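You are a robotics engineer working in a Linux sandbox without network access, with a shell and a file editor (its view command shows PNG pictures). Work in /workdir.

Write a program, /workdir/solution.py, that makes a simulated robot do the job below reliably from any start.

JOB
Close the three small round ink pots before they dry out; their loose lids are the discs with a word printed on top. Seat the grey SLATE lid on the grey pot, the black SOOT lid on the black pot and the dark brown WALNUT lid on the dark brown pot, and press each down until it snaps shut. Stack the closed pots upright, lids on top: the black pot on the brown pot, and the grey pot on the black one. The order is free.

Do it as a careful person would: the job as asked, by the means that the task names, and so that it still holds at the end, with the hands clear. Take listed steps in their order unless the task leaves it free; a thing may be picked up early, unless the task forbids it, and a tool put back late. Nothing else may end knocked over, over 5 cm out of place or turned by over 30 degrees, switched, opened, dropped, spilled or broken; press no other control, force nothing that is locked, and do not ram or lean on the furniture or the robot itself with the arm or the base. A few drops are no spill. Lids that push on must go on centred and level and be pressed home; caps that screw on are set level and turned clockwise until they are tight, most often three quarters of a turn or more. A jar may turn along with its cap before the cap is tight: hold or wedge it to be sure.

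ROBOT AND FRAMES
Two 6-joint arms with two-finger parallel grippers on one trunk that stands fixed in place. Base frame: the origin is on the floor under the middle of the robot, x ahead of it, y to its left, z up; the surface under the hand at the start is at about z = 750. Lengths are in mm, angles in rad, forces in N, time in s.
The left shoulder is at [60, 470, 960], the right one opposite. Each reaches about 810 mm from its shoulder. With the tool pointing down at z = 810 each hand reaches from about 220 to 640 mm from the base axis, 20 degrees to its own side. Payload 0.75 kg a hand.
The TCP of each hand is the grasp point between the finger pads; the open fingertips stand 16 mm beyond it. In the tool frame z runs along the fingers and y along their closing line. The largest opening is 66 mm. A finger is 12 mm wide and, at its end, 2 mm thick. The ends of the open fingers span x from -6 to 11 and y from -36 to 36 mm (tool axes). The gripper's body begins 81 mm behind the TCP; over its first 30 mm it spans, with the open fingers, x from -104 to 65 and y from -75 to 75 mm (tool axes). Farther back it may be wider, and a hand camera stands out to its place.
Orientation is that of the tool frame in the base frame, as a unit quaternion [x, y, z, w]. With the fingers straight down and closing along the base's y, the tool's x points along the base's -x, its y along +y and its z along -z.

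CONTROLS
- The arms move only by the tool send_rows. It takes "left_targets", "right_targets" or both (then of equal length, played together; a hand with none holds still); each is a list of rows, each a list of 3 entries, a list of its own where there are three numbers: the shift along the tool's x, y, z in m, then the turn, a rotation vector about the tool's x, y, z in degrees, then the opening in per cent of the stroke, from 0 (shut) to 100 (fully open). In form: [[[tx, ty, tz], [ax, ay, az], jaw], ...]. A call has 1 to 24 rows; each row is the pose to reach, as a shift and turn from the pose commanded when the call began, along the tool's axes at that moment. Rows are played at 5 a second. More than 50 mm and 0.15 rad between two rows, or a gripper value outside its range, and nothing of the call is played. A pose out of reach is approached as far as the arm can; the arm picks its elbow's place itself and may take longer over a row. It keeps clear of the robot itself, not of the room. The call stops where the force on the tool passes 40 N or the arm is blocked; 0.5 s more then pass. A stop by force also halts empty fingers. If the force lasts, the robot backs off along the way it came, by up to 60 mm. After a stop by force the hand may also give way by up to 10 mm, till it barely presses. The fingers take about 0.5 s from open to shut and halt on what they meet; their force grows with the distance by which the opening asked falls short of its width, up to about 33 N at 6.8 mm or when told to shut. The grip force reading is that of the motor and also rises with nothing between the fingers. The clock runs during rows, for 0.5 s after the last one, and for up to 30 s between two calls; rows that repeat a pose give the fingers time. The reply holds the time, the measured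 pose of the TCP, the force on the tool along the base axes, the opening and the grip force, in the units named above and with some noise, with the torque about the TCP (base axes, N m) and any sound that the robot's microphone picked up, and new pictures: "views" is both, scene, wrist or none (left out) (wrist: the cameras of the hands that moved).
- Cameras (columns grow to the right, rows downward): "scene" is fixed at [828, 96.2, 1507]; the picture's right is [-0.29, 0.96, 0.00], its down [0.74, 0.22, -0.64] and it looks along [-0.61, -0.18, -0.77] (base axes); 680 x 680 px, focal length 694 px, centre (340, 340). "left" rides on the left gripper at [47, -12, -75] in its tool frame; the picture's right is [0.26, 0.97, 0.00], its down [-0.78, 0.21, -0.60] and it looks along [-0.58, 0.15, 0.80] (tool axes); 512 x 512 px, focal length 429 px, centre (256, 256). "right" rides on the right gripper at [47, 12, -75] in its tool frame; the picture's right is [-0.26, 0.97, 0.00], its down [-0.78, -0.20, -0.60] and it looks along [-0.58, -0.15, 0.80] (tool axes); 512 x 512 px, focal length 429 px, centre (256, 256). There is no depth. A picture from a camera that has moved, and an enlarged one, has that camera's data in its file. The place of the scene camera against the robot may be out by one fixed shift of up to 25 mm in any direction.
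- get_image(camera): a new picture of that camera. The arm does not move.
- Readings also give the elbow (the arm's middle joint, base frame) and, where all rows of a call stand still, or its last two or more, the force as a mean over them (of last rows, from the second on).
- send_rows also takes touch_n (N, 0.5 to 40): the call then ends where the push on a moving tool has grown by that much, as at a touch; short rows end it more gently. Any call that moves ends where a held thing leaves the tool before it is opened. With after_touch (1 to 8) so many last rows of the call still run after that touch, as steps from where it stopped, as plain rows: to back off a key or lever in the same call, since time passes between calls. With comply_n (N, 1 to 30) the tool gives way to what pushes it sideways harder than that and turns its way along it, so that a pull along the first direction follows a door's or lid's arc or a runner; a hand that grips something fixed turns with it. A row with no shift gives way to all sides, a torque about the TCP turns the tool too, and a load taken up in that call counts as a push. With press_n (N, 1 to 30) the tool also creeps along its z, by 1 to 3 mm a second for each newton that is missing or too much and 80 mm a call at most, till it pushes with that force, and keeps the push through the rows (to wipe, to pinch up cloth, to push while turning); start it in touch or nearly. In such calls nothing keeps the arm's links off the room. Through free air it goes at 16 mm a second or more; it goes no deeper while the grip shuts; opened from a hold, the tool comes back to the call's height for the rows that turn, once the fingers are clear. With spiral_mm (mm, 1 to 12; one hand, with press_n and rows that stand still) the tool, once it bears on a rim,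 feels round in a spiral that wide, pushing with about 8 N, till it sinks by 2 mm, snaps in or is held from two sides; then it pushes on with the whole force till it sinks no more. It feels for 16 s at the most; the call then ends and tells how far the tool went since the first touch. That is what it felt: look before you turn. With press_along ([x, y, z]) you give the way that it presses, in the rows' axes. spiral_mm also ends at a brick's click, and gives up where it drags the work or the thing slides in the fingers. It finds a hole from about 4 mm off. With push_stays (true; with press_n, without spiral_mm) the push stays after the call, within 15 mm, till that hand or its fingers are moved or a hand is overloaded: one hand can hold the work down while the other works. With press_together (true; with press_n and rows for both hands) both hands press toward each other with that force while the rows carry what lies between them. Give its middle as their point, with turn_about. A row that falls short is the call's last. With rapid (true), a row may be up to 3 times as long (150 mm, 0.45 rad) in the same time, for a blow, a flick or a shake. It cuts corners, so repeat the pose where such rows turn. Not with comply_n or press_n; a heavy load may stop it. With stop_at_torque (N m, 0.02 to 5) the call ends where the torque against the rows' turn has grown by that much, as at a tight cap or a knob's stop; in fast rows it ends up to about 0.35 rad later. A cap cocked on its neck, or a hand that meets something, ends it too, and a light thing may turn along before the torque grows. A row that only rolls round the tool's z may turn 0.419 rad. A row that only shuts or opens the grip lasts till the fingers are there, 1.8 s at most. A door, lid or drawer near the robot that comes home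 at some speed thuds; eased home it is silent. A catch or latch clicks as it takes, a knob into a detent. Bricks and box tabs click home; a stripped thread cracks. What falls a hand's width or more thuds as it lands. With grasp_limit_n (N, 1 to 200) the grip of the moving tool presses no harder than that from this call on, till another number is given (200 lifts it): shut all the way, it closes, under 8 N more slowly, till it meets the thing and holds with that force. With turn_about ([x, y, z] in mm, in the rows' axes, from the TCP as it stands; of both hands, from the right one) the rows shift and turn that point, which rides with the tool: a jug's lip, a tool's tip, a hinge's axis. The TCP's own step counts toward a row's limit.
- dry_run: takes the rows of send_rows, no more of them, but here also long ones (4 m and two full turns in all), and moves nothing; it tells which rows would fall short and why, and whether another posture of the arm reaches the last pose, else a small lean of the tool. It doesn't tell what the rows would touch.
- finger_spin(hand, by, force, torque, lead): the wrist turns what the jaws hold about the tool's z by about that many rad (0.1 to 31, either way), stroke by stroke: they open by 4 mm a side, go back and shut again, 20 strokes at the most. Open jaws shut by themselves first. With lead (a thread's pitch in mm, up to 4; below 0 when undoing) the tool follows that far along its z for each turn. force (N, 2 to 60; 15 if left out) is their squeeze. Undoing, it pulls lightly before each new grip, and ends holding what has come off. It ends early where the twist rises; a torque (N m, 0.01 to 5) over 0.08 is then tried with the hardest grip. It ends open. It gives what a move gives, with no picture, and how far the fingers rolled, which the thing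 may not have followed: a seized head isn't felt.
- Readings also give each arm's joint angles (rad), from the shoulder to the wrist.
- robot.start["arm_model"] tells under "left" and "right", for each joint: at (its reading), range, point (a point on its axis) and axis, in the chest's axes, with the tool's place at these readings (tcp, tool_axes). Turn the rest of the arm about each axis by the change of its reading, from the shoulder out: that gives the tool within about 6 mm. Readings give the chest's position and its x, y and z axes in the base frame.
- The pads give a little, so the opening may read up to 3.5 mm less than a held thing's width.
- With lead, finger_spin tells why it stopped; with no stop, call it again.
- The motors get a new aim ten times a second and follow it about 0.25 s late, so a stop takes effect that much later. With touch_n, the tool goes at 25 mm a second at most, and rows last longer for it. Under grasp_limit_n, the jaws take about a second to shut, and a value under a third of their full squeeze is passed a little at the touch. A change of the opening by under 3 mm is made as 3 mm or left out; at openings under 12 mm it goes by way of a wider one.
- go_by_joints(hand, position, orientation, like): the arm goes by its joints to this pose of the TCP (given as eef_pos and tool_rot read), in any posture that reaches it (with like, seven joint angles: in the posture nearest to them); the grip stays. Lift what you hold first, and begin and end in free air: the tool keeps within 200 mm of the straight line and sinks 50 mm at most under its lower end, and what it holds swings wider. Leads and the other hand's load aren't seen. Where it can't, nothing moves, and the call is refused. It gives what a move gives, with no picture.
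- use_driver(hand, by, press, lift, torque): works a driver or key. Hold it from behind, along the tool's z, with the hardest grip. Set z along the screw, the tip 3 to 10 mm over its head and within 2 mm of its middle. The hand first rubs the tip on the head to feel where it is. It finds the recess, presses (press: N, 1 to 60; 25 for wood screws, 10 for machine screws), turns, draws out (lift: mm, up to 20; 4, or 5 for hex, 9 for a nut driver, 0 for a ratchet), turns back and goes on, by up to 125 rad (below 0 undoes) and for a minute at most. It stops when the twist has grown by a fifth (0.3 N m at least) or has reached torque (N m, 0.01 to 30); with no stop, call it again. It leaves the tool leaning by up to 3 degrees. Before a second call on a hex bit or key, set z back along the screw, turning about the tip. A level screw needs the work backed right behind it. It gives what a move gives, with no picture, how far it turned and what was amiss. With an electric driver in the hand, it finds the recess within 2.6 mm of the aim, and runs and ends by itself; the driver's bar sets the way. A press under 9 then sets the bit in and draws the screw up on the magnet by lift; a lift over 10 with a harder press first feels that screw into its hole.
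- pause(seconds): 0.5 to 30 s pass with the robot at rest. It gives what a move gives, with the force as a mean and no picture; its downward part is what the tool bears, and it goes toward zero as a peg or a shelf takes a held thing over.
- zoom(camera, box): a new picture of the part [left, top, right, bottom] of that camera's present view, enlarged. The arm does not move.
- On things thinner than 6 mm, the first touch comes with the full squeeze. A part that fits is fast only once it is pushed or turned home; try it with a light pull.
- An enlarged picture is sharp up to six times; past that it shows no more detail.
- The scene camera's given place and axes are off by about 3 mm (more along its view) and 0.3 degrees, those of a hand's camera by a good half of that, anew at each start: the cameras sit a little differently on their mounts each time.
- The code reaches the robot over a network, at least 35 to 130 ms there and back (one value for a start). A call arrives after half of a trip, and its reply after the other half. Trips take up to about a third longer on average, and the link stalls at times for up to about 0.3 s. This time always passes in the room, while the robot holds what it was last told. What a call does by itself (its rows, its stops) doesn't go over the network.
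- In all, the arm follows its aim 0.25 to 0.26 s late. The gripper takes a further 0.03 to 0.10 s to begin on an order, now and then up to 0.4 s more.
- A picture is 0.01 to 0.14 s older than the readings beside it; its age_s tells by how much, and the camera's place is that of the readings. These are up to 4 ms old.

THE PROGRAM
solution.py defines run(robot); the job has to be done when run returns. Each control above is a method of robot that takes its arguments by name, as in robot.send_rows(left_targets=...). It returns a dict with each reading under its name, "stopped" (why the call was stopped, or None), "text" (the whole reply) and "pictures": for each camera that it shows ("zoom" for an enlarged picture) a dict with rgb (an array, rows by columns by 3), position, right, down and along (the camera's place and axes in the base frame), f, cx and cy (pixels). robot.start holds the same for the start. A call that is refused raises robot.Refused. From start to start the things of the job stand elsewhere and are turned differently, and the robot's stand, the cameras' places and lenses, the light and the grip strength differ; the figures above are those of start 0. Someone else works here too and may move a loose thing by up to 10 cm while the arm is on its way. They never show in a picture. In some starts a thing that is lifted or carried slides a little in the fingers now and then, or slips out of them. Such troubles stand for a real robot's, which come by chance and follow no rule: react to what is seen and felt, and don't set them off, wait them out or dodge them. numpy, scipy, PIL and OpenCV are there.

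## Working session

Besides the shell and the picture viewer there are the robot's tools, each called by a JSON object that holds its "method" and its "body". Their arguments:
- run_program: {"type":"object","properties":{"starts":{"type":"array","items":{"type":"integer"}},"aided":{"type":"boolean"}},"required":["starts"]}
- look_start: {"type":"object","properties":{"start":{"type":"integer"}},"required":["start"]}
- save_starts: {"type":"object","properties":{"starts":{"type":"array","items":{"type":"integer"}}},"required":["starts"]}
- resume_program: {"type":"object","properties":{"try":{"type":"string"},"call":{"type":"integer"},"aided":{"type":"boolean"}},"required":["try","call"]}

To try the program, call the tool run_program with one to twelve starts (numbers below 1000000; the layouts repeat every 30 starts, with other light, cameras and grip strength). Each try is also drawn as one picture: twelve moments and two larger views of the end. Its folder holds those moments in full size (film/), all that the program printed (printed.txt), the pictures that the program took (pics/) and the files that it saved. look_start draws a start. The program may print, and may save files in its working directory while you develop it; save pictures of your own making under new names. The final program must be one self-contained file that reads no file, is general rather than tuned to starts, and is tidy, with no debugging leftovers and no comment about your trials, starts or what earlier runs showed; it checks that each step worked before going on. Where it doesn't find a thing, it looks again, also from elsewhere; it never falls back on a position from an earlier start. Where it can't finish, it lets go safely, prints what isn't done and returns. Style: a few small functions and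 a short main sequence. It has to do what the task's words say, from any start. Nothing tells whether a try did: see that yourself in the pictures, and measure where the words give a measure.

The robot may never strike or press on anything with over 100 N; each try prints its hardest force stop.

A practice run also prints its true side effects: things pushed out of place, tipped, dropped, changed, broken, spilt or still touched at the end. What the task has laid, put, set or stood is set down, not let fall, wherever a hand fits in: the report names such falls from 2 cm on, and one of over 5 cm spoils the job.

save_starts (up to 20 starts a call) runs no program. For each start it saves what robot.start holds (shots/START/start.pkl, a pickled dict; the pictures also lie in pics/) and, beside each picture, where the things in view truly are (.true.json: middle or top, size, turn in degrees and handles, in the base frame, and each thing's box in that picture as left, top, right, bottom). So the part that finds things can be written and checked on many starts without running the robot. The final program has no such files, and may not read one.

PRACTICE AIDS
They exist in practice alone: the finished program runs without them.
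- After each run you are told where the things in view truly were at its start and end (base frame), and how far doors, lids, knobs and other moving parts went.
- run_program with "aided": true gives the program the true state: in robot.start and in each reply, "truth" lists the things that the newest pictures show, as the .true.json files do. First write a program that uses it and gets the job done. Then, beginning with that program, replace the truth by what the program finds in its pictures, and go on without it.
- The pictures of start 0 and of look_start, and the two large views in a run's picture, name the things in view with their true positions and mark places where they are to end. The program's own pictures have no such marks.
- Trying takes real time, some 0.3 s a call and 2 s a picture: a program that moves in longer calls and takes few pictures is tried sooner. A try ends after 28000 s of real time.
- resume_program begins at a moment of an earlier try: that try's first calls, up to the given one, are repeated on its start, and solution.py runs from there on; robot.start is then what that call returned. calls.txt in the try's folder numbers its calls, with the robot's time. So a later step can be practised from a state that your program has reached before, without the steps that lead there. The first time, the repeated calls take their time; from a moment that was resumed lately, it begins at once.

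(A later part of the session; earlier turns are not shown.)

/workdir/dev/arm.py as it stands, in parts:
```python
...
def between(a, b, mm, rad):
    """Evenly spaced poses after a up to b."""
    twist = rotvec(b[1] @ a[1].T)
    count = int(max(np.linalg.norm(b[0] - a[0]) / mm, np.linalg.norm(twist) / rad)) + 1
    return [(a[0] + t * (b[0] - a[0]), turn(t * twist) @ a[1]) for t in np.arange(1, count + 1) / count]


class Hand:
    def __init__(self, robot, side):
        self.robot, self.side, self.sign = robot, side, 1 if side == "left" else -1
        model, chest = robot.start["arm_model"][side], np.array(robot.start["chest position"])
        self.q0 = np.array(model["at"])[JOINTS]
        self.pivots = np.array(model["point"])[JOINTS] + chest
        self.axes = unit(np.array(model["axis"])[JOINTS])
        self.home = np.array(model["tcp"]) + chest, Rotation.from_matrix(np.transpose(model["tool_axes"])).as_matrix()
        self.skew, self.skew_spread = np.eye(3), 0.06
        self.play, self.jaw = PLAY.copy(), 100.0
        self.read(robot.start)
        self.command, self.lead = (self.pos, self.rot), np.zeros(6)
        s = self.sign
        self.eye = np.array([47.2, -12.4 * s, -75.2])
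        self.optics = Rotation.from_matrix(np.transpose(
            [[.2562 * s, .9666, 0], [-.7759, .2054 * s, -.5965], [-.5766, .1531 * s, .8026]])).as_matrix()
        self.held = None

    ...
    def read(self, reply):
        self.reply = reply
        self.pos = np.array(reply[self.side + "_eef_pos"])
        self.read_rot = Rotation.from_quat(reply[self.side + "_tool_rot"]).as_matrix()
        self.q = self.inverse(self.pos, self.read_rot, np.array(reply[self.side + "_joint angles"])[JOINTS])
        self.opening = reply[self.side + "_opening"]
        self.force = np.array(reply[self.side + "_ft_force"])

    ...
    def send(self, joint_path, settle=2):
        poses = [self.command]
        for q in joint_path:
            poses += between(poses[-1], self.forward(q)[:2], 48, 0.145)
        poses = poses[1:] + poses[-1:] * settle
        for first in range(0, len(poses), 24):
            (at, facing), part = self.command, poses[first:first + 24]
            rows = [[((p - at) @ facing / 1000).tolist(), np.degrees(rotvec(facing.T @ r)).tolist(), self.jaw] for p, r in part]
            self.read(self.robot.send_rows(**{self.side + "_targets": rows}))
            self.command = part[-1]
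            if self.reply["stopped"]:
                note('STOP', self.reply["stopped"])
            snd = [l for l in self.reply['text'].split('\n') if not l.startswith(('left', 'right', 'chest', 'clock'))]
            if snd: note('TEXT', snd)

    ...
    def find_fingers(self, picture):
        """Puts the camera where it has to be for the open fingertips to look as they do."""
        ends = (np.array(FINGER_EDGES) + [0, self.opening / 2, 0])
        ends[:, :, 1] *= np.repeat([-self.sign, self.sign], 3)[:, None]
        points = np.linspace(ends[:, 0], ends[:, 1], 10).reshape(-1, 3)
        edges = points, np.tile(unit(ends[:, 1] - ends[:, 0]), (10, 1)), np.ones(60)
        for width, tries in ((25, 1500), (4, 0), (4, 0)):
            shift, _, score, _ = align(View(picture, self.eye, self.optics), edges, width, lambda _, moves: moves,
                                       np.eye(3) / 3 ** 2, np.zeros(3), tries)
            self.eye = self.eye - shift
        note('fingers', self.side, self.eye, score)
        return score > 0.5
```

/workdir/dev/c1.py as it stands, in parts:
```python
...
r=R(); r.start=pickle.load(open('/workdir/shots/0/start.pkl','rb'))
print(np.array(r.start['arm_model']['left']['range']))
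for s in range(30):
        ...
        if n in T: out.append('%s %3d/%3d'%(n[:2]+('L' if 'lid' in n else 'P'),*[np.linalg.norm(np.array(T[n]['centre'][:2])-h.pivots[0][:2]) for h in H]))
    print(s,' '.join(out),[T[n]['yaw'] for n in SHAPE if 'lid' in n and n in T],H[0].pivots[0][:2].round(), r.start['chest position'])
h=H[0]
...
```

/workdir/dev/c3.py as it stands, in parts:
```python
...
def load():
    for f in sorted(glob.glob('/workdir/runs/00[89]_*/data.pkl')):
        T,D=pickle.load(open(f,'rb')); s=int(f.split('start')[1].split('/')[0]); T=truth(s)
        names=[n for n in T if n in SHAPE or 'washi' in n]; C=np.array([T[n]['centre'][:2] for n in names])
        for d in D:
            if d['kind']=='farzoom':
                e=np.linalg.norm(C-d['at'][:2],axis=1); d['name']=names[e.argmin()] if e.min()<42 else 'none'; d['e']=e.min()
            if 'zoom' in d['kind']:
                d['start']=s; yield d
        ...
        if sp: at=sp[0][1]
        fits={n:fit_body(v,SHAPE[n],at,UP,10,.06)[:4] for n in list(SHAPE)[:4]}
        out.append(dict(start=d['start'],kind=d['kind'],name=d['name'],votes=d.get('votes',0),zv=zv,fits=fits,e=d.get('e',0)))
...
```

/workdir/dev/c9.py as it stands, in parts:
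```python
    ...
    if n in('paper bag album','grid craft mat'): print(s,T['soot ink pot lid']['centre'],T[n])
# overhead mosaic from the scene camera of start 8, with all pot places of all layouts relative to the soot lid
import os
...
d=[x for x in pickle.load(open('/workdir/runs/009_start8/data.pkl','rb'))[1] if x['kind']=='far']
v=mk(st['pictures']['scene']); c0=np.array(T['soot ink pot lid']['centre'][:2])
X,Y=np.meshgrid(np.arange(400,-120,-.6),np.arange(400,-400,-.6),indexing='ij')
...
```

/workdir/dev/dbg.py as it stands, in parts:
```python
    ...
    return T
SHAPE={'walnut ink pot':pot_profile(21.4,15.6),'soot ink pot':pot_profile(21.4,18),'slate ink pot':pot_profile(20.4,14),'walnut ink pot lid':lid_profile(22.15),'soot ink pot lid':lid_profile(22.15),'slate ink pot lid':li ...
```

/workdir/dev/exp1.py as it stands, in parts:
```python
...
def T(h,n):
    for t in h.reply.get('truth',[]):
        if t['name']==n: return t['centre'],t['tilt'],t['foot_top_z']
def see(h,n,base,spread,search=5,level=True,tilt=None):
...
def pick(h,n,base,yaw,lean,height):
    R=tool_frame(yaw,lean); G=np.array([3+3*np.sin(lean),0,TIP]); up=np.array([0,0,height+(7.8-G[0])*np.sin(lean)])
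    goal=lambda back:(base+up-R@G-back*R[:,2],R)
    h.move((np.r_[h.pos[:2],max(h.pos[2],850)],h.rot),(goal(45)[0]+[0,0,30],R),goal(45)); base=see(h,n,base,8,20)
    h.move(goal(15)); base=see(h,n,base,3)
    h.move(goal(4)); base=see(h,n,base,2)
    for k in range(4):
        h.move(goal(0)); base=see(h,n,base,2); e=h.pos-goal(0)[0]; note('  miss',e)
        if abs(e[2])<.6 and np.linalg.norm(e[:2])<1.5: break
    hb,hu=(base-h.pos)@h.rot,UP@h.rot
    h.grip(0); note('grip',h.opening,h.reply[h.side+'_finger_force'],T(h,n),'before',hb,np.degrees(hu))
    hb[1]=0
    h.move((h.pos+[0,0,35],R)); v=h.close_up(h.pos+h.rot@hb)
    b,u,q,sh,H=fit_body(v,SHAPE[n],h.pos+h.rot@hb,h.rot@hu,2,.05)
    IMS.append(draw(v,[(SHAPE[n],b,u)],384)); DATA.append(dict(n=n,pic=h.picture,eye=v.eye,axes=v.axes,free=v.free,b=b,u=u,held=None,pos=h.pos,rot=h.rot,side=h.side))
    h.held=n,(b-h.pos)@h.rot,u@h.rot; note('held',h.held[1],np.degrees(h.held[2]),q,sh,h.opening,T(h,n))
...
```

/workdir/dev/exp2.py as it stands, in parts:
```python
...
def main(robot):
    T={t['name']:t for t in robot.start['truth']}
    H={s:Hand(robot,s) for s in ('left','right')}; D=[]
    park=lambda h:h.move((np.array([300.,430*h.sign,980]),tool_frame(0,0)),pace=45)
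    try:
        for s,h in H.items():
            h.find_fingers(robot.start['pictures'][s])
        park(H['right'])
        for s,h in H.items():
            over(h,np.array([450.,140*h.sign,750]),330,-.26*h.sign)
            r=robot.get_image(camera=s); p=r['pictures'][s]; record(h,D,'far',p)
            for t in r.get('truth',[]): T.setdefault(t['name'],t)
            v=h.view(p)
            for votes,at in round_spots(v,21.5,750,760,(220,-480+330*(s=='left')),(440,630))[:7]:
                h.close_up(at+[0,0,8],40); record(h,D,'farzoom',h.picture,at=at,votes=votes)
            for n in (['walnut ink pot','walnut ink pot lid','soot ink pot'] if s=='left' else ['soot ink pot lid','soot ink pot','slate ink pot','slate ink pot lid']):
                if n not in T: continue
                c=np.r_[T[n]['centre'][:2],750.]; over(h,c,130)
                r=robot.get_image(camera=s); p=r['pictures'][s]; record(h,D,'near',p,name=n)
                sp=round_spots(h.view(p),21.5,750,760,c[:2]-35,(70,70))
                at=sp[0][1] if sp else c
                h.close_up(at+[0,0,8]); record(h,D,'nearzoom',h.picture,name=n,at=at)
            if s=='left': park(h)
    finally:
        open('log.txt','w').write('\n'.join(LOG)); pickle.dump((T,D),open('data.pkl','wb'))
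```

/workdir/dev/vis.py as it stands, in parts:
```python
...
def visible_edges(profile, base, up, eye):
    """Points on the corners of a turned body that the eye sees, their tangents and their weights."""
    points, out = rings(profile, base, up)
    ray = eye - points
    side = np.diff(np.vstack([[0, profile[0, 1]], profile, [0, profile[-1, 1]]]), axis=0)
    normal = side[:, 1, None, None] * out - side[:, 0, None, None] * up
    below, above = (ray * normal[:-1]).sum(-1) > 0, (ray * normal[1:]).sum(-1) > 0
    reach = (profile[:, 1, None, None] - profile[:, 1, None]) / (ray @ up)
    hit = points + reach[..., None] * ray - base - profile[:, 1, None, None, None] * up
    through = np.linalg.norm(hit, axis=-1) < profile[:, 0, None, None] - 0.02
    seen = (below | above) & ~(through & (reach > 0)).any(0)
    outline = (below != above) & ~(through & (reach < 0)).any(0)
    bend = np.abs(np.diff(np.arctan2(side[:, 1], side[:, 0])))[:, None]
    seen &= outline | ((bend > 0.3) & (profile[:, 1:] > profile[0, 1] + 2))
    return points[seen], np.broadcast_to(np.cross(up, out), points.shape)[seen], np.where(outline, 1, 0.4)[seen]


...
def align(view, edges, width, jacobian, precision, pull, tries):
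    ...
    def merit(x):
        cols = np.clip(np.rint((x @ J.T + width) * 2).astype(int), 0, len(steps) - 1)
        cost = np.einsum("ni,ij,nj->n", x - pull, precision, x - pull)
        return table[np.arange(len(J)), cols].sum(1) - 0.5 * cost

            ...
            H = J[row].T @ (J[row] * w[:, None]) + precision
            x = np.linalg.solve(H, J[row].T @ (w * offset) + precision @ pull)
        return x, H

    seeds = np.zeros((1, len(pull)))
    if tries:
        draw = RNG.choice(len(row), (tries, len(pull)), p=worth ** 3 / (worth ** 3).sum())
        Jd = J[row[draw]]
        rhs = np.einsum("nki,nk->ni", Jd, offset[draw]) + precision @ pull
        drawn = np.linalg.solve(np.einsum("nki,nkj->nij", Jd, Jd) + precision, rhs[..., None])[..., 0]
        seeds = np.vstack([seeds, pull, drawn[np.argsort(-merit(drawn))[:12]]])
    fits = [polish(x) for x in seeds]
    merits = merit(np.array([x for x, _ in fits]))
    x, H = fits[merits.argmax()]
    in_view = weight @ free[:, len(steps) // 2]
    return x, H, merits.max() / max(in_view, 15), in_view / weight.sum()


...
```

View /workdir/dev/m.png

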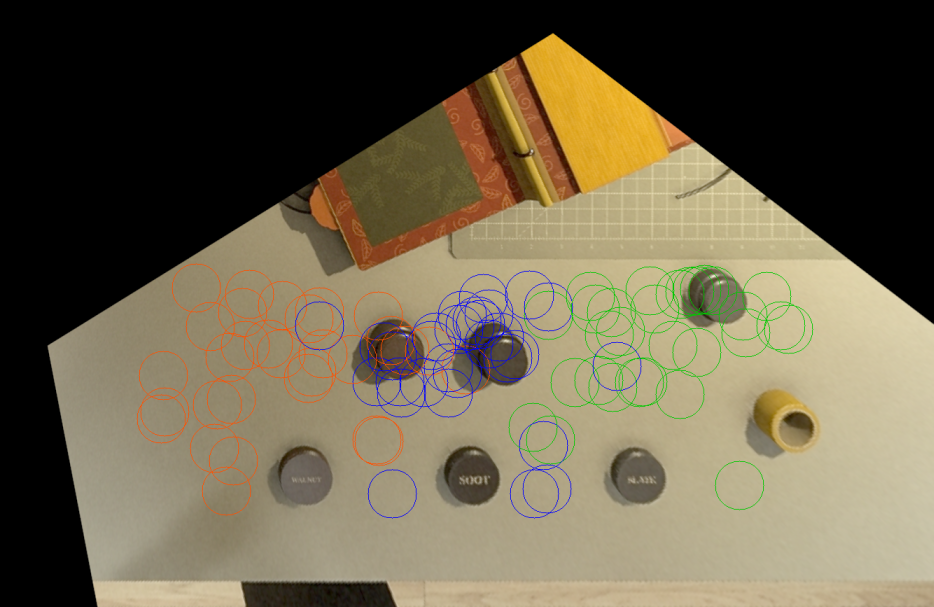

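```bash
cd /workdir/dev; cat > sol.py <<'E'
"""Closes three ink pots with their lids and stacks them, guided by the hands' cameras."""
import itertools

import cv2
import numpy as np
from scipy.ndimage import maximum_filter, maximum_filter1d
from scipy.spatial.transform import Rotation

STEPS = [("walnut lid", "walnut pot"), ("soot lid", "soot pot"), ("slate lid", "slate pot"),
         ("soot lid", "walnut lid"), ("slate lid", "soot lid")]
POT_SIZE = {"walnut": (21.4, 15.6), "soot": (21.4, 18.0), "slate": (20.4, 14.0)}  # radius, height
WARMTH = {"walnut": 0.10, "soot": 0.03, "slate": -0.025}  # red minus blue, against the table
WORD_HEIGHT = {"walnut": 3.8, "soot": 6.5, "slate": 5.1}
WORD_LENGTH, LID_HEIGHT, LID_OVERLAP = 25.0, 7.0, 5.0

TABLE, CARRY, NEAR, FAR = 750.0, 32.0, 130.0, 330.0  # the table; heights over it to carry and to look from
LOOKOUTS = [("left", 450, 140), ("right", 450, -140), ("right", 520, -280), ("right", 400, 0), ("left", 540, 20),
            ("left", 500, 280), ("left", 340, 200), ("right", 340, -280), ("right", 560, -100)]

JOINTS = [0, 1, 3, 4, 5, 6]
STIFFNESS = np.array([43, 265, 227, 10, 37, 10]) * 1e3  # N mm / rad
PLAY = np.array([[-2, -24, -7, -3, -4, -2], [2, 12, 7, 3, 4, 2]]) * 1e-3  # lag of each joint, either way
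WRIST, REACH, JAW = 200.0, 575.0, 56.0
TIP = np.array([3.0, 0.0, 16.0])
FINGER_EDGES = np.array([[(7, 0, 15.9), (-1, 0, 16.2)], [(-2.2, 0, 13), (-4.65, 0, -15)], [(8.05, 4, 14), (9.9, 13, 0)],
                         [(7, 0, 16), (-1, 0, 16)], [(-2.57, 0, 13), (-8.48, 0, -15)], [(8.05, 4, 14), (10.2, 13, 0)]])
FINGER = np.array([(8, 0, 16), (8, 3, 16), (-2.3, 0, 16), (-13, 0, -40), (-13, 30, -40), (16, 36, -38), (22, 0, -40)])
PALM = np.array([(65, y, -81) for y in range(-75, 76, 25)])

UP = np.array([0.0, 0.0, 1.0])
RNG = np.random.default_rng(0)


class Trouble(Exception):
    """A step went wrong in a way that a new attempt may mend."""


# Geometry

def unit(v):
    return v / np.linalg.norm(v, axis=-1, keepdims=True)


def apart(a, b):
    return np.linalg.norm((np.asarray(a) - b)[..., :2], axis=-1)


def turn(vector):
    return Rotation.from_rotvec(vector).as_matrix()


def rotvec(rot):
    return Rotation.from_matrix(rot).as_rotvec()


def tool_frame(yaw, lean):
    return turn([0, 0, yaw]) @ turn([0, -lean, 0]) @ np.diag([-1.0, 1.0, -1.0])


def between(a, b, mm, rad):
    """Evenly spaced poses after a up to b."""
    twist = rotvec(b[1] @ a[1].T)
    count = int(max(np.linalg.norm(b[0] - a[0]) / mm, np.linalg.norm(twist) / rad)) + 1
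    return [(a[0] + t * (b[0] - a[0]), turn(t * twist) @ a[1]) for t in np.arange(1, count + 1) / count]


def profile_of(pile):
    """Radius and height of each corner of a pile of pots and lids, from the bottom up."""
    rows, z = [], 0.0
    for colour, kind in map(str.split, pile):
        r, h = POT_SIZE[colour]
        if kind == "pot":
            rows += [(r - .4, z), (r, z + 1)]
            z += h
            rows += [(r - a, z - b) for a, b in ((0, 6.2), (.8, 5.1), (2.25, 4.2), (2.25, 1.6), (3.1, .6), (3.9, 0))]
        else:
            rows, z = rows[:-4], max(z - LID_OVERLAP, 0)
            rows += [(r + a, z + b) for a, b in ((.55, 0), (.75, 1), (.75, 5), (.65, 6), (.3, LID_HEIGHT))]
            z += LID_HEIGHT
    return np.array(rows)


def rings(profile, base, up):
    across = unit(np.cross([0, 1, 0], up))
    angle = np.linspace(0, 2 * np.pi, 72, endpoint=False)
    out = np.outer(np.cos(angle), across) + np.outer(np.sin(angle), np.cross(up, across))
    return base + profile[:, 0, None, None] * out + profile[:, 1, None, None] * up, out


# Seeing

class View:
    """A picture with its camera's place; 'tones' holds its brightness and two hues, 'free' what is not hidden."""

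    def __init__(self, picture, eye, axes):
        self.eye, self.axes = eye, axes
        self.f, self.centre = picture["f"], np.array([picture["cx"], picture["cy"]]) - 0.5
        rgb = picture["rgb"].astype(np.float32)
        r, g, b = np.moveaxis(rgb / (np.median(rgb[::4, ::4], axis=(0, 1)) + 5), 2, 0)
        self.tones = cv2.GaussianBlur(np.dstack([(r + g + b) / 3, 2 * (r - g), 2 * (b - g)]), (0, 0), 1.0)
        self.free = np.zeros(g.shape, np.uint8)
        self.free[4:-4, 4:-4] = 1

    def pixels(self, points):
        local = (points - self.eye) @ self.axes
        return self.centre + self.f * local[..., :2] / np.maximum(local[..., 2:], 1)

    def scale(self, point):
        return self.f / max((point - self.eye) @ self.axes[:, 2], 30)

    def hide(self, points):
        hull = cv2.convexHull(np.clip(self.pixels(points), -9e3, 9e3).astype(np.int32))
        cv2.fillConvexPoly(self.free, hull, 0)
        cv2.polylines(self.free, [hull], True, 0, int(1.5 * self.scale(points[0])) + 1)


def sample(image, pixels):
    pixels = pixels.astype(np.float32)
    return cv2.remap(image, pixels[..., 0], pixels[..., 1], cv2.INTER_LINEAR)


def visible_edges(profile, base, up, eye):
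    """Points on the corners of a turned body that the eye sees, their tangents and their weights."""
    points, out = rings(profile, base, up)
    ray = eye - points
    side = np.diff(np.vstack([[0, profile[0, 1]], profile, [0, profile[-1, 1]]]), axis=0)
    normal = side[:, 1, None, None] * out - side[:, 0, None, None] * up
    below, above = (ray * normal[:-1]).sum(-1) > 0, (ray * normal[1:]).sum(-1) > 0
    reach = (profile[:, 1, None, None] - profile[:, 1, None]) / (ray @ up)
    hit = points + reach[..., None] * ray - base - profile[:, 1, None, None, None] * up
    through = np.linalg.norm(hit, axis=-1) < profile[:, 0, None, None] - 0.02
    seen = (below | above) & ~(through & (reach > 0)).any(0)
    outline = (below != above) & ~(through & (reach < 0)).any(0)
    bend = np.abs(np.diff(np.arctan2(side[:, 1], side[:, 0])))[:, None]
    seen &= outline | ((bend > 0.3) & (profile[:, 1:] > profile[0, 1] + 2))
    return points[seen], np.broadcast_to(np.cross(up, out), points.shape)[seen], np.where(outline, 1, 0.4)[seen]


def edge_scan(view, points, tangents, width):
    """Edge strength across each point's edge, where that is in view, and how shifting the point moves it."""
    at = view.pixels(points)
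    along = unit(view.pixels(points + 0.1 * tangents) - at)
    across = along[:, ::-1] * [1, -1]
    lines = at[:, None] + np.arange(-width - 1, width + 1.1, 0.5)[:, None] * across[:, None]
    tones = np.mean([sample(view.tones, lines + k * along[:, None]) for k in (-4, -2, 0, 2, 4)], axis=0)
    strength = np.linalg.norm(tones[:, 4:] - tones[:, :-4], axis=2)
    free = -maximum_filter1d(-sample(view.free, lines).astype(int), 9, axis=1)[:, 2:-2]
    noise = np.median(strength[free > 0]) if free.any() else 0
    moves = np.stack([((view.pixels(points + 0.01 * e) - at) * across).sum(1) / 0.01 for e in np.eye(3)], 1)
    return np.maximum(strength - noise, 0), free, moves


def align(view, edges, width, jacobian, precision, pull, tries):
    """The small motion that lays a model's edges on the picture's, and how well they fit then (0 to 1)."""
    points, tangents, weight = edges
    strength, free, moves = edge_scan(view, points, tangents, width)
    J = jacobian(points, moves)
    peak = (strength == maximum_filter1d(strength, 7, axis=1)) * free * strength / (strength + 0.04)
    peak[:, [0, -1]] = 0
    row, col = np.nonzero(peak > 0.1)
    if len(row) < 20:
        return np.zeros(len(pull)), 0.0
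    a, b, c = (strength[row, col + k] for k in (-1, 0, 1))
    offset = (col + 0.5 * (a - c) / np.minimum(a - 2 * b + c, -1e-6)) / 2 - width
    worth = peak[row, col] * weight[row]
    steps = np.arange(peak.shape[1]) / 2 - width
    table = np.zeros_like(peak)
    np.maximum.at(table, row, worth[:, None] * np.exp(-0.5 * ((steps - offset[:, None]) / 1.2) ** 2))

    def merit(x):
        cols = np.clip(np.rint((x @ J.T + width) * 2).astype(int), 0, len(steps) - 1)
        return table[np.arange(len(J)), cols].sum(1) - 0.5 * np.einsum("ni,ij,nj->n", x - pull, precision, x - pull)

    def polish(x):
        for spread in (1.5, 1.0, 1.0, 0.8):
            w = worth * np.exp(-0.5 * ((offset - J[row] @ x) / spread) ** 2)
            x = np.linalg.solve(J[row].T @ (J[row] * w[:, None]) + precision, J[row].T @ (w * offset) + precision @ pull)
        return x

    seeds = np.zeros((1, len(pull)))
    if tries:
        draw = RNG.choice(len(row), (tries, len(pull)), p=worth ** 3 / (worth ** 3).sum())
        Jd = J[row[draw]]
        rhs = np.einsum("nki,nk->ni", Jd, offset[draw]) + precision @ pull
        drawn = np.linalg.solve(np.einsum("nki,nkj->nij", Jd, Jd) + precision, rhs[..., None])[..., 0]
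        seeds = np.vstack([seeds, pull, drawn[np.argsort(-merit(drawn))[:12]]])
    fits = np.array([polish(x) for x in seeds])
    merits = merit(fits)
    return fits[merits.argmax()], merits.max() / max(weight @ free[:, len(steps) // 2], 15)


def fit_body(view, profile, base, up, spread, tilt_spread):
    """Place, axis and goodness of fit of a turned body; the spreads say how far base and up may be off."""
    precision = np.diag(1 / np.r_[np.broadcast_to(spread, 3), tilt_spread, tilt_spread] ** 2)
    base0, up0 = base, up
    for reach, tries in ((5, 3000), (2, 1500), (0.7, 0), (0.7, 0)):
        x, score = align(view, visible_edges(profile, base, up, view.eye), int(reach * view.scale(base)) + 3,
                         lambda points, moves: np.c_[moves, np.cross(points - base, moves)[:, :2]],
                         precision, np.r_[base0 - base, np.cross(up, up0)[:2]], tries)
        base, up = base + x[:3], turn(np.r_[x[3:], 0]) @ up
    return base, up, score


def round_spots(view, middle, span, height, radius=21.5, grid=1.5):
    """Votes and places of upright cylinders that may stand within span of middle, best first."""
    pad = int(radius / grid) + 2
    steps = grid * np.arange(-pad - int(span / grid), pad + int(span / grid) + 1)
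    X, Y = np.meshgrid(middle[0] + steps, middle[1] + steps, indexing="ij")
    tones = cv2.GaussianBlur(view.tones, (0, 0), max(0.1, 0.6 * grid * view.scale(middle) - 1))
    slopes = []
    for z in (middle[2], middle[2] + height):
        pixels = view.pixels(np.dstack([X, Y, np.full_like(X, z)]))
        free = cv2.erode(sample(view.free, pixels), np.ones((3, 3)))[..., None]
        gx, gy = (cv2.Sobel(sample(tones, pixels), -1, 1 - k, k, scale=0.125) * free for k in (1, 0))
        slopes.append(((gx * gx - gy * gy).sum(2), 2 * (gx * gy).sum(2)))
    X, Y, votes = X[pad:-pad, pad:-pad], Y[pad:-pad, pad:-pad], 0
    for angle in np.linspace(0, 2 * np.pi, 36, endpoint=False):
        c, s = np.cos(angle), np.sin(angle)
        i, j = pad + round(radius * c / grid), pad + round(radius * s / grid)
        part = np.s_[i:i - 2 * pad, j:j - 2 * pad]
        foot, top = (np.sqrt(np.maximum(a[part] * (c * c - s * s) + b[part] * 2 * c * s, 0)) for a, b in slopes)
        edge = np.where((view.eye[0] - X) * c + (view.eye[1] - Y) * s > 0, foot, top)
        votes = votes + edge / (edge + 0.04) / 36
    peaks = np.argwhere(votes == maximum_filter(votes + 1e-9 * X, int(30 / grid)) - 1e-9 * X)
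    peaks = peaks if len(peaks) else [np.unravel_index(votes.argmax(), votes.shape)]
    return sorted(((votes[i, j], np.array([X[i, j], Y[i, j], middle[2]])) for i, j in peaks), key=lambda p: -p[0])


def find_body(view, profile, near, tilt_spread):
    """Fits a turned body that stands within 20 mm of near."""
    height = profile[profile[:, 0] > profile[0, 0], 1].max() + 1
    return fit_body(view, profile, round_spots(view, near, 20, height)[0][1], UP, 10, tilt_spread)


def read_word(view, centre, up):
    """The colour whose name is most like the print on a disc, and how like it is (up to 1)."""
    x, y = np.meshgrid(np.arange(-14, 14.1, 0.4), np.arange(-4.4, 4.5, 0.4))
    out = rings(np.zeros((1, 2)), centre, up)[1][[0, 18]]
    spun = (x - 1j * y).ravel() * np.exp(1j * np.radians(np.arange(0, 360, 2)))[:, None]
    grey = cv2.GaussianBlur(view.tones[..., 0], (0, 0), 0.15 * view.scale(centre))
    seen = sample(grey, view.pixels(centre + np.dstack([spun.real, spun.imag]) @ out))
    seen = seen - seen.mean(1, keepdims=True)
    seen = seen / (np.linalg.norm(seen, axis=1, keepdims=True) + 0.1)
    likeness = {}
    for colour, height in WORD_HEIGHT.items():
        word = cv2.putText(np.zeros((300, 900), np.uint8), colour.upper(), (150, 200), cv2.FONT_HERSHEY_COMPLEX, 4, 255, 11)
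        left, top, w, h = cv2.boundingRect(word)
        sx, sy = w / WORD_LENGTH, h / height
        word = cv2.GaussianBlur(word.astype(np.float32), (0, 0), 0.3 * sx, sigmaY=0.3 * sy)
        prints = np.array([sample(word, np.dstack([left + w / 2 + (x + dx) * sx, top + h / 2 + (y + dy) * sy])).ravel()
                           for dx, dy in itertools.product(np.arange(-1.2, 1.3, 0.4), repeat=2)])
        likeness[colour] = (seen @ unit(prints - prints.mean(1, keepdims=True)).T).max()
    return max(likeness.items(), key=lambda item: item[1])


def warmth(view, profile, base, up):
    """Red minus blue on the top and the neck of an open pot."""
    points, out = rings(np.vstack([profile[-1] * [0.6, 1], profile[-4:-2].mean(0)]), base, up)
    tones = np.median(sample(view.tones, view.pixels(points[:, out @ (view.eye - base) > 0])), axis=1)
    return np.mean(tones[:, 1] - tones[:, 2]) / 2


def identify(view, near, piles, tilt_spread):
    """Which of the piles stands at near: its merit, parts, place and axis; None if it is none of them."""
    matches = []
    for pile in piles:
        profile, (colour, kind) = profile_of(pile), pile[-1].split()
        base, up, score = find_body(view, profile, near, tilt_spread)
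        word, likeness = read_word(view, base + profile[-1, 1] * up, up)
        if kind == "lid" and word == colour and likeness > 0.55 and score > 0.35:
            matches.append((score + likeness, pile, base, up))
        elif kind == "pot" and likeness < 0.5:
            merit = score - abs(warmth(view, profile, base, up) - WARMTH[colour])
            matches += [(merit, pile, base, up)] * (merit > 0.38)
    return max(matches, key=lambda match: match[0], default=None)


# Moving

class Hand:
    """One arm. Its soft joints trail their command, and 'skew' is how its tool lies askew of the readings."""

    def __init__(self, robot, side):
        self.robot, self.side, self.sign = robot, side, 1 if side == "left" else -1
        model, chest = robot.start["arm_model"][side], np.array(robot.start["chest position"])
        self.q0 = np.array(model["at"])[JOINTS]
        self.pivots, self.axes = np.array(model["point"])[JOINTS] + chest, unit(np.array(model["axis"])[JOINTS])
        self.home = np.array(model["tcp"]) + chest, turn(rotvec(np.transpose(model["tool_axes"])))
        self.shoulder = np.r_[self.pivots[0, :2], self.pivots[1, 2]]
        self.skew, self.skew_spread = np.eye(3), 0.06
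        self.play, self.lead, self.jaw, self.load = PLAY.copy(), np.zeros(6), 100.0, None
        self.read(robot.start)
        self.command = self.pos, self.read_rot
        self.eye = np.array([47.2, -12.4 * self.sign, -75.2])
        self.optics = turn([0, 0, -0.2591 * self.sign]) @ np.array([[0, -.8026, -.5965], [1, 0, 0], [0, -.5965, .8026]])
        self.find_camera(robot.start["pictures"][side])

    @property
    def rot(self):
        return self.read_rot @ self.skew

    def forward(self, q):
        rot, shift, axes, pivots = np.eye(3), np.zeros(3), [], []
        for axis, pivot, step in zip(self.axes, self.pivots, turn(self.axes * (q - self.q0)[:, None])):
            axes.append(rot @ axis)
            pivots.append(rot @ pivot + shift)
            shift, rot = shift + rot @ (pivot - step @ pivot), rot @ step
        pos = rot @ self.home[0] + shift
        return pos, rot @ self.home[1], np.c_[np.cross(axes, pos - np.array(pivots)), axes].T

    def inverse(self, pos, rot, q):
        weights = np.array([1, 1, 1, 200, 200, 200])
        for _ in range(40):
            at, facing, J = self.forward(q)
            miss, J = weights * np.r_[pos - at, rotvec(rot @ facing.T)], weights[:, None] * J
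            if np.abs(miss).max() < 0.01:
                break
            step = np.linalg.solve(J.T @ J + 10 * np.eye(6), J.T @ miss)
            q = q + step / max(1, np.abs(step).max() / 0.3)
        return q

    def bearing(self, point):
        return np.arctan2(*(point - self.shoulder)[1::-1])

    def stretch(self, pos, rot):
        return np.linalg.norm(pos - WRIST * rot[:, 2] - self.shoulder)

    def read(self, reply):
        self.reply, self.opening = reply, reply[self.side + "_opening"]
        self.pos = np.array(reply[self.side + "_eef_pos"])
        self.read_rot = Rotation.from_quat(reply[self.side + "_tool_rot"]).as_matrix()
        self.q = self.inverse(self.pos, self.read_rot, np.array(reply[self.side + "_joint angles"])[JOINTS])

    def send(self, joint_path, settle=2):
        poses = [self.command]
        for q in joint_path:
            poses += between(poses[-1], self.forward(q)[:2], 48, 0.145)
        poses = poses[1:] + poses[-1:] * settle
        for first in range(0, len(poses), 24):
            (at, facing), part = self.command, poses[first:first + 24]
            rows = [[((p - at) @ facing / 1000).tolist(), np.degrees(rotvec(facing.T @ r)).tolist(), self.jaw]
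                    for p, r in part]
            self.read(self.robot.send_rows(**{self.side + "_targets": rows}))
            self.command = part[-1]
            self.snapped |= "snap" in self.reply["text"]
            if self.reply["stopped"]:
                self.command, self.lead = (self.pos, self.read_rot), np.zeros(6)
                raise Trouble(self.reply["stopped"])

    snapped = False

    def move(self, *goals, pace=30, free=True):
        """Goes through the poses, leading each joint by its lag, which it learns on moves through free air."""
        q, path, last, way = self.q, [], (self.pos, self.rot), np.zeros(6, int)
        for goal in goals:
            for pos, rot in between(last, goal, pace, 0.12):
                new = self.inverse(pos, rot @ self.skew.T, q)
                way, q = np.where(np.abs(new - q) > 8e-4, np.sign(new - q), way).astype(int), new
                self.lead = np.where(way == 0, self.lead, np.where(way > 0, self.play[1], self.play[0]))
                path.append(q + self.lead)
            last = goal
        self.send(path)
        for j in np.nonzero(way * free)[0]:
            k = int(way[j] > 0)
            self.play[k, j] = np.clip(path[-1][j] - self.q[j], PLAY[k, j] - 0.012, PLAY[k, j] + 0.012)

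    def travel(self, pos, rot):
        """Takes the empty hand to a pose, well above all that stands on the table."""
        high = TABLE + 110
        self.move((np.r_[self.pos[:2], max(self.pos[2], high)], self.rot), (np.r_[pos[:2], max(pos[2], high)], rot),
                  (pos, rot), pace=45)

    def park(self):
        place = np.array([300, 430 * self.sign, TABLE + 230])
        if apart(self.pos, place) > 30:
            self.travel(place, tool_frame(0, 0))

    def grip(self, width):
        self.jaw = float(np.clip(width / 0.66, 0, 100))
        self.send([], settle=4)

    def press(self, newtons):
        """Commands the joints just so far beyond where they are that the tool pushes straight down."""
        give = self.forward(self.q)[2][:3].T @ (-newtons * UP) / STIFFNESS
        self.lead = np.minimum(np.abs(give) / 0.005, 1) * np.where(give > 0, PLAY[1], PLAY[0])
        self.send([self.q + self.lead + give])

    def find_camera(self, picture):
        """Puts the camera where it has to be for the open fingertips to look as they do."""
        ends = FINGER_EDGES + [0, self.opening / 2, 0]
        ends[:, :, 1] *= np.repeat([-self.sign, self.sign], 3)[:, None]
        points = np.linspace(ends[:, 0], ends[:, 1], 10).reshape(-1, 3)
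        edges, eye = (points, np.tile(unit(ends[:, 1] - ends[:, 0]), (10, 1)), np.ones(60)), self.eye
        for width, tries in ((25, 1500), (4, 0), (4, 0)):
            shift, score = align(View(picture, eye, self.optics), edges, width, lambda _, moves: moves,
                                 np.eye(3) / 9, np.zeros(3), tries)
            eye = eye - shift
        if score > 0.5:
            self.eye = eye

    def view(self, picture):
        view = View(picture, self.pos + self.rot @ self.eye, self.rot @ self.optics)
        for side in (-1, 1):
            view.hide(self.pos + ((FINGER + [0, self.opening / 2, 0]) * [1, side, 1]) @ self.rot.T)
        return view

    def look(self):
        return self.view(self.robot.get_image(camera=self.side)["pictures"][self.side])

    def close_up(self, point, radius=36):
        local = ((point - self.pos) @ self.rot - self.eye) @ self.optics
        half = np.clip(429 * radius * np.linalg.norm(local) / local[2] ** 2, 43, 256)
        middle = np.clip(256 + 429 * local[:2] / local[2], half, 512 - half)
        box = np.rint(np.r_[middle - half, middle + half]).astype(int).tolist()
        return self.view(self.robot.zoom(camera=self.side, box=box)["pictures"]["zoom"])

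    def overlook(self, point, height):
        """Goes to where the point shows midway between the fingertips."""
        for lean in np.arange(0, 0.8, 0.02):
            rot = tool_frame(self.bearing(point) if height == NEAR else -0.26 * self.sign, lean)
            ray = rot @ (TIP - self.eye)
            pos = point + ray * height / ray[2] - rot @ TIP
            if self.stretch(pos, rot) < REACH:
                break
        self.travel(pos, rot)

    def level(self, up):
        """Learns the tool's skew from the axis of an upright thing; returns what that does to places just seen."""
        fix, pos = turn(np.cross(up, UP)), self.pos
        self.skew, self.skew_spread = self.read_rot.T @ fix @ self.rot, 0.02
        return lambda point: pos + fix @ (point - pos)

    def sight(self, profile, base, rough=False):
        """The exact place of a thing that should stand at base."""
        view = self.close_up(base + profile[-1, 1] / 2 * UP, 36 + 10 * rough)
        if rough:
            base, up, score = find_body(view, profile, base, self.skew_spread)
        else:
            base, up, score = fit_body(view, profile, base, UP, 3, self.skew_spread)
        if score < 0.36:
            raise Trouble("it is not where it was")
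        return self.level(up)(base)

    def check_load(self):
        """Sees how the held thing sits in the fingers; returns the view with that thing masked."""
        profile, base, up = self.load
        if self.opening < 2 * profile[0, 0] - 7:
            self.load = None
            raise Trouble("nothing is in the fingers")
        view = self.close_up(self.pos + self.rot @ base - 3 * UP, 40)
        base, up, score = fit_body(view, profile, self.pos + self.rot @ base, self.rot @ up, 4, 0.1)
        if score < 0.4:
            raise Trouble("it has slid in the fingers")
        self.load = profile, (base - self.pos) @ self.rot, up @ self.rot
        view.hide(rings(profile, base, up)[0].reshape(-1, 3))
        return view

    def load_pose(self, base, rot):
        """The pose near rot that holds the load level with its foot at base."""
        rot = turn(np.cross(rot @ self.load[2], UP)) @ rot
        return base - rot @ self.load[1], rot

    def load_place(self):
        return self.pos + self.rot @ self.load[1]

    def release(self):
        self.press(0)
        self.load = None
        self.grip(JAW)
        self.move((self.pos + 45 * UP, self.rot))


def grasp_pose(base, profile, rot):
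    """The pose with the fingertips just above the lower edge of a pile's lid."""
    sine = -rot[2, 0]
    height = max(profile[-1, 1] - LID_HEIGHT - 3, 1) + (5 - 3 * sine) * sine
    return base + height * UP - rot @ (TIP + [3 * sine, 0, 0]), rot


# The job

class Desk:
    """What stands where. A pile is a list of parts from the bottom up and goes by the name of its top part."""

    def __init__(self, robot):
        self.hands = {side: Hand(robot, side) for side in ("left", "right")}
        self.piles = {f"{colour} {kind}": [f"{colour} {kind}"] for colour in POT_SIZE for kind in ("lid", "pot")}
        self.places, self.others, self.ground = {}, [], []

    def profile(self, name):
        return profile_of(self.piles[name])

    def use(self, side):
        self.hands["left" if side == "right" else "right"].park()
        return self.hands[side]

    def scan(self, hand, point, height):
        """Looks at the table round a point and notes all that it can name there."""
        hand.overlook(np.r_[point[:2], TABLE], height)
        view, span = hand.look(), 110 if height == NEAR else 300
        tallest = max(self.profile(name)[-1, 1] for name in self.piles)
        spots = [spot for h in {10, tallest - 2} for spot in round_spots(view, np.r_[point[:2], TABLE], span, h)]
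        self.others = [other for other in self.others if apart(other, point) > 60]
        tried, found = [], {}
        for votes, at in sorted(spots, key=lambda spot: -spot[0]):
            if votes > 0.58 and len(tried) < 10 and all(apart(at, other) > 32 for other in tried):
                tried.append(at)
                match = identify(hand.close_up(at + tallest / 2 * UP, 42), at, self.piles.values(), hand.skew_spread)
                if match is None:
                    self.others += [at] * bool(votes > 0.7)
                elif match[0] > found.get(match[1][-1], (0,))[0]:
                    found[match[1][-1]] = match
        if found:
            correct = hand.level(unit(np.median([match[3] for match in found.values()], axis=0)))
            self.places.update({name: correct(match[2]) for name, match in found.items()})

    def find(self, *names):
        for side, x, y in LOOKOUTS:
            if not all(name in self.places for name in names):
                self.scan(self.use(side), np.array([x, y, TABLE]), FAR)
        for name in names:
            if name not in self.places:
                raise Trouble(f"the {name} is nowhere to be seen")

    def inspect(self, hand, name):
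        """Makes sure from close by that a pile is about where it was."""
        old = self.places.pop(name)
        self.scan(hand, old, NEAR)
        if name not in self.places or apart(self.places[name], old) > 45:
            raise Trouble(f"the {name} is not where it was")
        self.ground.append(self.places[name])

    def obstacles(self, *but):
        piles = [(*place[:2], TABLE + self.profile(name)[-1, 1]) for name, place in self.places.items() if name not in but]
        return np.array(piles + [(*other[:2], TABLE + 20) for other in self.others] + [(0, 0, 0)])

    def posture(self, hand, profile, bases, obstacles):
        """The cost of the best way to hold a pile at all these places with one lean, and the tool's frames."""
        edge = np.linspace(FINGER[[1, 2]], FINGER[[5, 4]], 8).reshape(-1, 3) + [0, JAW / 2, 0]
        hull, plans = np.vstack([edge, edge * [1, -1, 1], PALM]), []

        def rate(base, lean, swing):
            pos, rot = grasp_pose(base, profile, tool_frame(hand.bearing(base) + swing, lean))
            points = (pos + hull @ rot.T)[:, None]
            gap = np.maximum(apart(points, obstacles) - 22, points[..., 2] - obstacles[:, 2]).min()
            stretch = hand.stretch(pos, rot)
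            wrist_bend = 0.65 + 0.002 * (stretch - 445) - lean
            return (max(stretch - REACH, 0) / 5) ** 2 + (max(12 - gap, 0) / 5) ** 2 + (max(0.3 - wrist_bend, 0) / 0.15) ** 2 \
                + 0.5 * swing ** 2, rot

        for lean in np.arange(0, 0.8, 0.04):
            best = [min((rate(base, lean, swing) for swing in np.arange(-1.4, 1.41, 0.175)), key=lambda r: r[0])
                    for base in bases]
            plans.append(((lean / 0.3) ** 2 + sum(cost for cost, _ in best), [rot for _, rot in best]))
        return min(plans, key=lambda plan: plan[0])

    def free_spot(self, name, cost, shun=()):
        """A place between those where things have stood that is well clear of all other things."""
        corners = self.ground + list(self.places.values())
        spots = np.vstack([np.linspace(a, b, 9) for a, b in itertools.combinations_with_replacement(corners, 2)])
        room = apart(spots[:, None], self.obstacles(name)).min(1)
        for place in shun:
            room = np.minimum(room, apart(spots, place) - 100)
        return np.r_[spots[np.argmin(cost(spots) + 8 * np.maximum(80 - room, 0)), :2], TABLE]

    def hover(self, hand, name, rot):
        """Takes the open fingers over a pile and measures its place from there."""
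        profile = self.profile(name)
        pos, rot = grasp_pose(self.places[name], profile, rot)
        hand.travel(pos - 30 * rot[:, 2], rot)
        self.places[name] = hand.sight(profile, self.places[name], rough=True)

    def pick(self, hand, name, rot):
        profile = self.profile(name)
        hand.jaw = JAW / 0.66
        self.hover(hand, name, rot)
        base = self.places[name]
        for back in (12, 3, 0, 0, 0, 0):
            hand.move((grasp_pose(base, profile, rot)[0] - back * rot[:, 2], rot))
            base = hand.sight(profile, base)
            miss = hand.pos - grasp_pose(base, profile, rot)[0]
            if abs(miss[2]) < (0.7 if len(self.piles[name]) == 1 else 2) and apart(miss, 0) < 1.5:
                break
        hand.load = profile, (base - hand.pos) @ hand.rot * [1, 0, 1], UP @ hand.rot
        hand.grip(0)
        hand.move((hand.pos + CARRY * UP, rot), pace=15)
        hand.check_load()
        return base

    def carry(self, hand, name, goal, rot):
        """Carries the load low over the table, and higher only where a pile is in the way."""
        obstacles, start, poses = self.obstacles(name), hand.load_place(), []
        for place, facing in between((start, hand.rot), (goal, rot), 20, 0.1):
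            over = obstacles[:, 2] + 9 - np.maximum(apart(obstacles, place) - 70, 0)
            poses.append(hand.load_pose(np.r_[place[:2], max(TABLE + CARRY, over.max())], facing))
        hand.move(*poses, hand.load_pose(goal, rot))

    def set_down(self, hand, name, spot, rot):
        self.carry(hand, name, spot + 12 * UP, rot)
        hand.check_load()
        hand.move(hand.load_pose(spot - UP, rot), pace=4, free=False)
        hand.press(4)
        self.places[name] = hand.load_place()
        hand.release()

    def line_up(self, hand, name, target, base, rot, tolerance):
        """Brings the load just over the target, whose near side shows under it; returns the target's place."""
        profile, lean = self.profile(target), np.arcsin(-rot[2, 0])
        height, ahead = profile[-1, 1], -unit(rot[:, 0] * [1, 1, 0])

        def station(gap):
            eye = rot @ (hand.eye - hand.load[1])
            back = (eye[2] + gap + height) * np.tan(lean + 0.18) + eye @ ahead + 21
            return base + (height + gap) * UP - max(back, 0) * ahead

        self.carry(hand, name, station(10), rot)
        for attempt in range(7):
            base, _, score = fit_body(hand.check_load(), profile, base, UP, (3, 3, 1), 0.005)
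            if score < 0.3:
                raise Trouble(f"the {target} is not where it was")
            miss = hand.load_place() - station(3)
            if apart(miss, 0) < tolerance * (1 + attempt / 6) and miss[2] < 3:
                return base
            hand.move(hand.load_pose(station(3), rot))
        raise Trouble(f"the hand does not settle over the {target}")

    def put_on(self, hand, name, target, base, rot):
        seating = target.endswith("pot")
        top = self.line_up(hand, name, target, base, rot, 0.6 if seating else 1.5) + self.profile(target)[-1, 1] * UP
        hand.snapped = False
        hand.move(hand.load_pose(top + UP, rot), hand.load_pose(top - (LID_OVERLAP if seating else 1) * UP, rot),
                  pace=3, free=False)
        for newtons in range(6, 33, 4) if seating else [4]:
            if not hand.snapped:
                hand.press(newtons)
        if seating and not hand.snapped:
            raise Trouble(f"the {name} did not snap")
        self.piles[name] = self.piles.pop(target) + self.piles[name]
        self.places[name] = self.places.pop(target)
        hand.release()

    def transfer(self, name, target):
        """Puts a pile on the target, or on a spot that both hands reach where one hand alone cannot do it."""
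        self.find(name, target)
        profile, lift = self.profile(name), self.profile(target)[-1, 1] * UP

        def plan(hand, goal):
            return self.posture(hand, profile, [self.places[name], goal], self.obstacles(name, target))

        cost, side = min((plan(hand, self.places[target] + lift)[0], side) for side, hand in self.hands.items())
        shoulders = np.array([hand.shoulder for hand in self.hands.values()])
        reach = lambda spots: apart(spots[:, None], shoulders).max(1)
        if cost > 4 and reach(self.places[name][None]) > reach(self.free_spot(name, reach)[None]) + 20:
            hand = self.use(min(self.hands, key=lambda side: apart(self.hands[side].shoulder, self.places[name])))
            self.scan(hand, self.free_spot(name, reach), NEAR)
            self.inspect(hand, name)
            spot = self.free_spot(name, reach)
            frames = self.posture(hand, profile, [self.places[name], spot], self.obstacles(name))[1]
            spot[2] = self.pick(hand, name, frames[0])[2]
            self.set_down(hand, name, spot, frames[1])
            return False
        hand = self.use(side)
        self.inspect(hand, name)
        self.inspect(hand, target)
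        frames = plan(hand, self.places[target] + lift)[1]
        self.hover(hand, target, frames[1])
        base, skew = self.places[target], hand.skew
        self.pick(hand, name, frames[0])
        hand.skew = skew
        self.put_on(hand, name, target, base, frames[1])
        self.inspect(hand, name)
        return True


def run(robot):
    desk = Desk(robot)
    for name, target in STEPS:
        while not desk.transfer(name, target):
            pass
    for hand in desk.hands.values():
        hand.park()
E
cat > wrap.py <<'E'
"""Development wrapper: logs what sol.py does."""
import numpy as np, cv2, pickle, functools, traceback, time
import sol
np.set_printoptions(precision=1, suppress=True, linewidth=220)
LOG=[]; IMS=[]; DATA=[]; ST={'truth':{},'clock':0,'pic':None,'calls':0,'ctx':[]}
def fmt(x):
    if isinstance(x,(float,np.floating)): return '%.2f'%x
    return str(x)
def note(*a): LOG.append('%6.1f #%d '%(ST['clock'],ST['calls'])+' '.join(map(fmt,a)))
def T(name):
    c,k=name.split(); t=ST['truth'].get(c+' ink pot'+(' lid' if k=='lid' else ''))
    return t and (t['centre'][:2],t['foot_top_z'],t['tilt'])
def draw(v,items,label,size=200):
    rgb=v.rgb.astype(float); im=(255*(rgb/max(120,np.percentile(rgb,99))).clip(0,1)**.6).astype(np.uint8).copy()
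    cs,_=cv2.findContours(v.free.copy(),cv2.RETR_LIST,cv2.CHAIN_APPROX_SIMPLE); cv2.drawContours(im,cs,-1,(0,120,255),1)
    for prof,b,u in items:
        P,_,w=sol.visible_edges(prof,b,u,v.eye)
        for q,ww in zip(v.pixels(P),w): cv2.circle(im,tuple(np.rint(np.clip(q,-2000,2000)*8).astype(int)),12,(0,255,0) if ww==1 else (255,0,255),-1,cv2.LINE_AA,3)
    cv2.putText(im,label,(6,30),0,1,(255,255,0),2)
    return im
class Proxy:
    def __init__(s,r): s.r=r; s.start=r.start; s.Refused=r.Refused
    def __getattr__(s,k):
        f=getattr(s.r,k)
        def g(**kw):
            out=f(**kw); ST['calls']+=1; ST['clock']=out.get('clock',ST['clock'])
            for t in out.get('truth',[]): ST['truth'][t['name']]=t
            if k not in('zoom','get_image'):
                ex=[l for l in out['text'].split('\n') if not l.startswith(('left','right','chest','clock'))]
                if ex or out['stopped']: note('TEXT',ex,out['stopped'])
            return out
        return g
def patch(o,n,after=None,before=None):
    f=getattr(o,n)
    @functools.wraps(f)
    def g(*a,**k):
        if before: before(*a,**k)
        ST['ctx'].append(n)
        try: r=f(*a,**k)
        except sol.Trouble as e:
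            if not hasattr(e,'logged'): e.logged=1; note('TROUBLE in',n,':',e)
            raise
        finally: ST['ctx'].pop()
        if after: after(r,*a,**k)
        return r
    setattr(o,n,g)
def keep(s,picture,*a): s.rgb=picture['rgb']; s.picture=picture; s.call=ST['calls']
patch(sol.View,'__init__',before=keep)
def on_fit(r,v,prof,b,u,*a):
    if 'identify' in ST['ctx']: return
    note('   fit',ST['ctx'][-1] if ST['ctx'] else '','h%.0f'%prof[-1,1],r[0],'d',r[0]-b,'tilt',np.degrees(r[1][:2]),'score',r[2])
    save(v,[(prof,r[0],r[1])],'%s %.2f'%(ST['ctx'][-1][:7],r[2]),dict(kind=ST['ctx'][-1],prof=prof,b0=b,u0=u,fit=r))
def save(v,items,label,d):
    cv2.imwrite('f%03d_%s.jpg'%(v.call,d['kind'][:5]),draw(v,items,'#%d '%v.call+label)[:,:,::-1])
    DATA.append(dict(d,call=v.call,pic={k:(cv2.imencode('.png',x)[1] if k=='rgb' else x) for k,x in v.picture.items()},eye=v.eye,axes=v.axes,free=cv2.imencode('.png',v.free)[1]))
patch(sol,'fit_body',on_fit)
def on_id(r,v,near,piles,*a):
    note('   id',near,*(['none'] if r is None else [r[1],r[2],np.degrees(r[3][:2]),'merit',r[0],T(r[1][-1])]))
    save(v,[] if r is None else [(sol.profile_of(r[1]),r[2],r[3])],'none' if r is None else '%s %.2f'%(r[1][-1],r[0]),dict(kind='id',near=near,piles=[list(p) for p in piles],match=r,args=a))
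patch(sol,'identify',on_id)
H,D=sol.Hand,sol.Desk
patch(H,'move',lambda r,h,*g,**k:note('  move',h.side,g[-1][0],'err',h.pos-g[-1][0],'q5 %.2f'%h.q[4],'F',np.array(h.reply[h.side+'_ft_force']).round(),'open',h.opening))
patch(H,'press',lambda r,h,n:note('  press',n,h.load_place() if h.load else h.pos,'F',np.array(h.reply[h.side+'_ft_force']).round()))
patch(H,'grip',lambda r,h,w:note('  grip',w,h.opening,h.reply[h.side+'_finger_force']))
patch(H,'check_load',lambda r,h:note('   load',h.load[1],np.degrees(h.load[2][:2]),'open',h.opening))
patch(D,'posture',lambda r,d,h,p,b,o:note(' posture',h.side,'cost',r[0],'lean',np.degrees(np.arcsin(-r[1][0][2,0])),'swing',np.degrees([np.arctan2(-R[1,0],-R[0,0])-h.bearing(x) for R,x in zip(r[1],b)]).round(),'rho',np.array([sol.apart(x,h.shoulder) for x in b]).round()))
for n in('scan','inspect','hover','pick','carry','set_down','line_up','put_on','transfer','find','recover','verify'):
    if hasattr(D,n): patch(D,n,before=lambda d,*a,n=n,**k:note('='*(n=='transfer')*5+n.upper(),*[getattr(x,'side',x) for x in a if np.ndim(x)<2]))
for n in('sight','send'): patch(H,n)
def main(robot):
    t0=time.process_time()
    try: sol.run(Proxy(robot))
    finally:
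        note('END cpu',time.process_time()-t0)
        open('log.txt','w').write('\n'.join(LOG)+'\n'); pickle.dump(DATA,open('data.pkl','wb'))
E
cat > ../solution.py <<'E'
import sys
sys.path.insert(0,'/workdir/dev')
import wrap
def run(robot):
    wrap.main(robot)
E
cat > c10.py <<'E'
import sol,pickle,numpy as np,glob,time
from dbg import truth
np.set_printoptions(precision=2, suppress=True, linewidth=170)
class R: pass
r=R(); r.start=pickle.load(open('/workdir/shots/3/start.pkl','rb'))
d=sol.Desk(r)
for h in d.hands.values(): print(h.optics.T,h.eye,h.shoulder)
O=pickle.load(open('c3.pkl','rb'))
from c3 import load
t=time.time(); bad=0
for i,(x,o) in enumerate(zip(load(),O)):
    if i%3: continue
    h.pos,h.read_rot,h.eye,h.optics,h.opening=x['pos'],x['rot'],x['eye'],x['optics'],x['opening']
    m=sol.identify(h.view(x['pic']),x['at'],d.piles.values(),.06)
    want=x['name'].replace(' ink pot lid',' lid').replace(' ink pot',' pot')
    got=m[1][-1] if m else 'none'
    print('%s:%.2f'%(got[:2]+got[-3],m[0]) if m else '-',end=' ')
    if got!=want and not(got=='none' and 'washi' in want): print('\n  !!',i,x['start'],x['kind'],want,got,x.get('votes'))
print(time.time()-t)
E
timeout 550 python3 c10.py
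```

```text
[[ 0.26  0.97  0.  ]
 [-0.78  0.21 -0.6 ]
 [-0.58  0.15  0.8 ]] [ 43.88 -11.8  -74.41] [ 59.9 470.1 959.9]
[[-0.26  0.97  0.  ]
 [-0.78 -0.21 -0.6 ]
 [-0.58 -0.15  0.8 ]] [ 46.    12.49 -75.99] [  59.9 -469.9  959.9]Traceback (most recent call last):
  File "/workdir/dev/c10.py", line 14, in <module>
    m=sol.identify(h.view(x['pic']),x['at'],d.piles.values(),.06)
  File "/workdir/dev/sol.py", line 274, in identify
    matches += [(merit, pile, base, up)] * (merit > 0.38)
               ~~~~~~~~~~~~~~~~~~~~~~~~~~^~~~~~~~~~~~~~~~
TypeError: can't multiply sequence by non-int of type 'numpy.bool'
```

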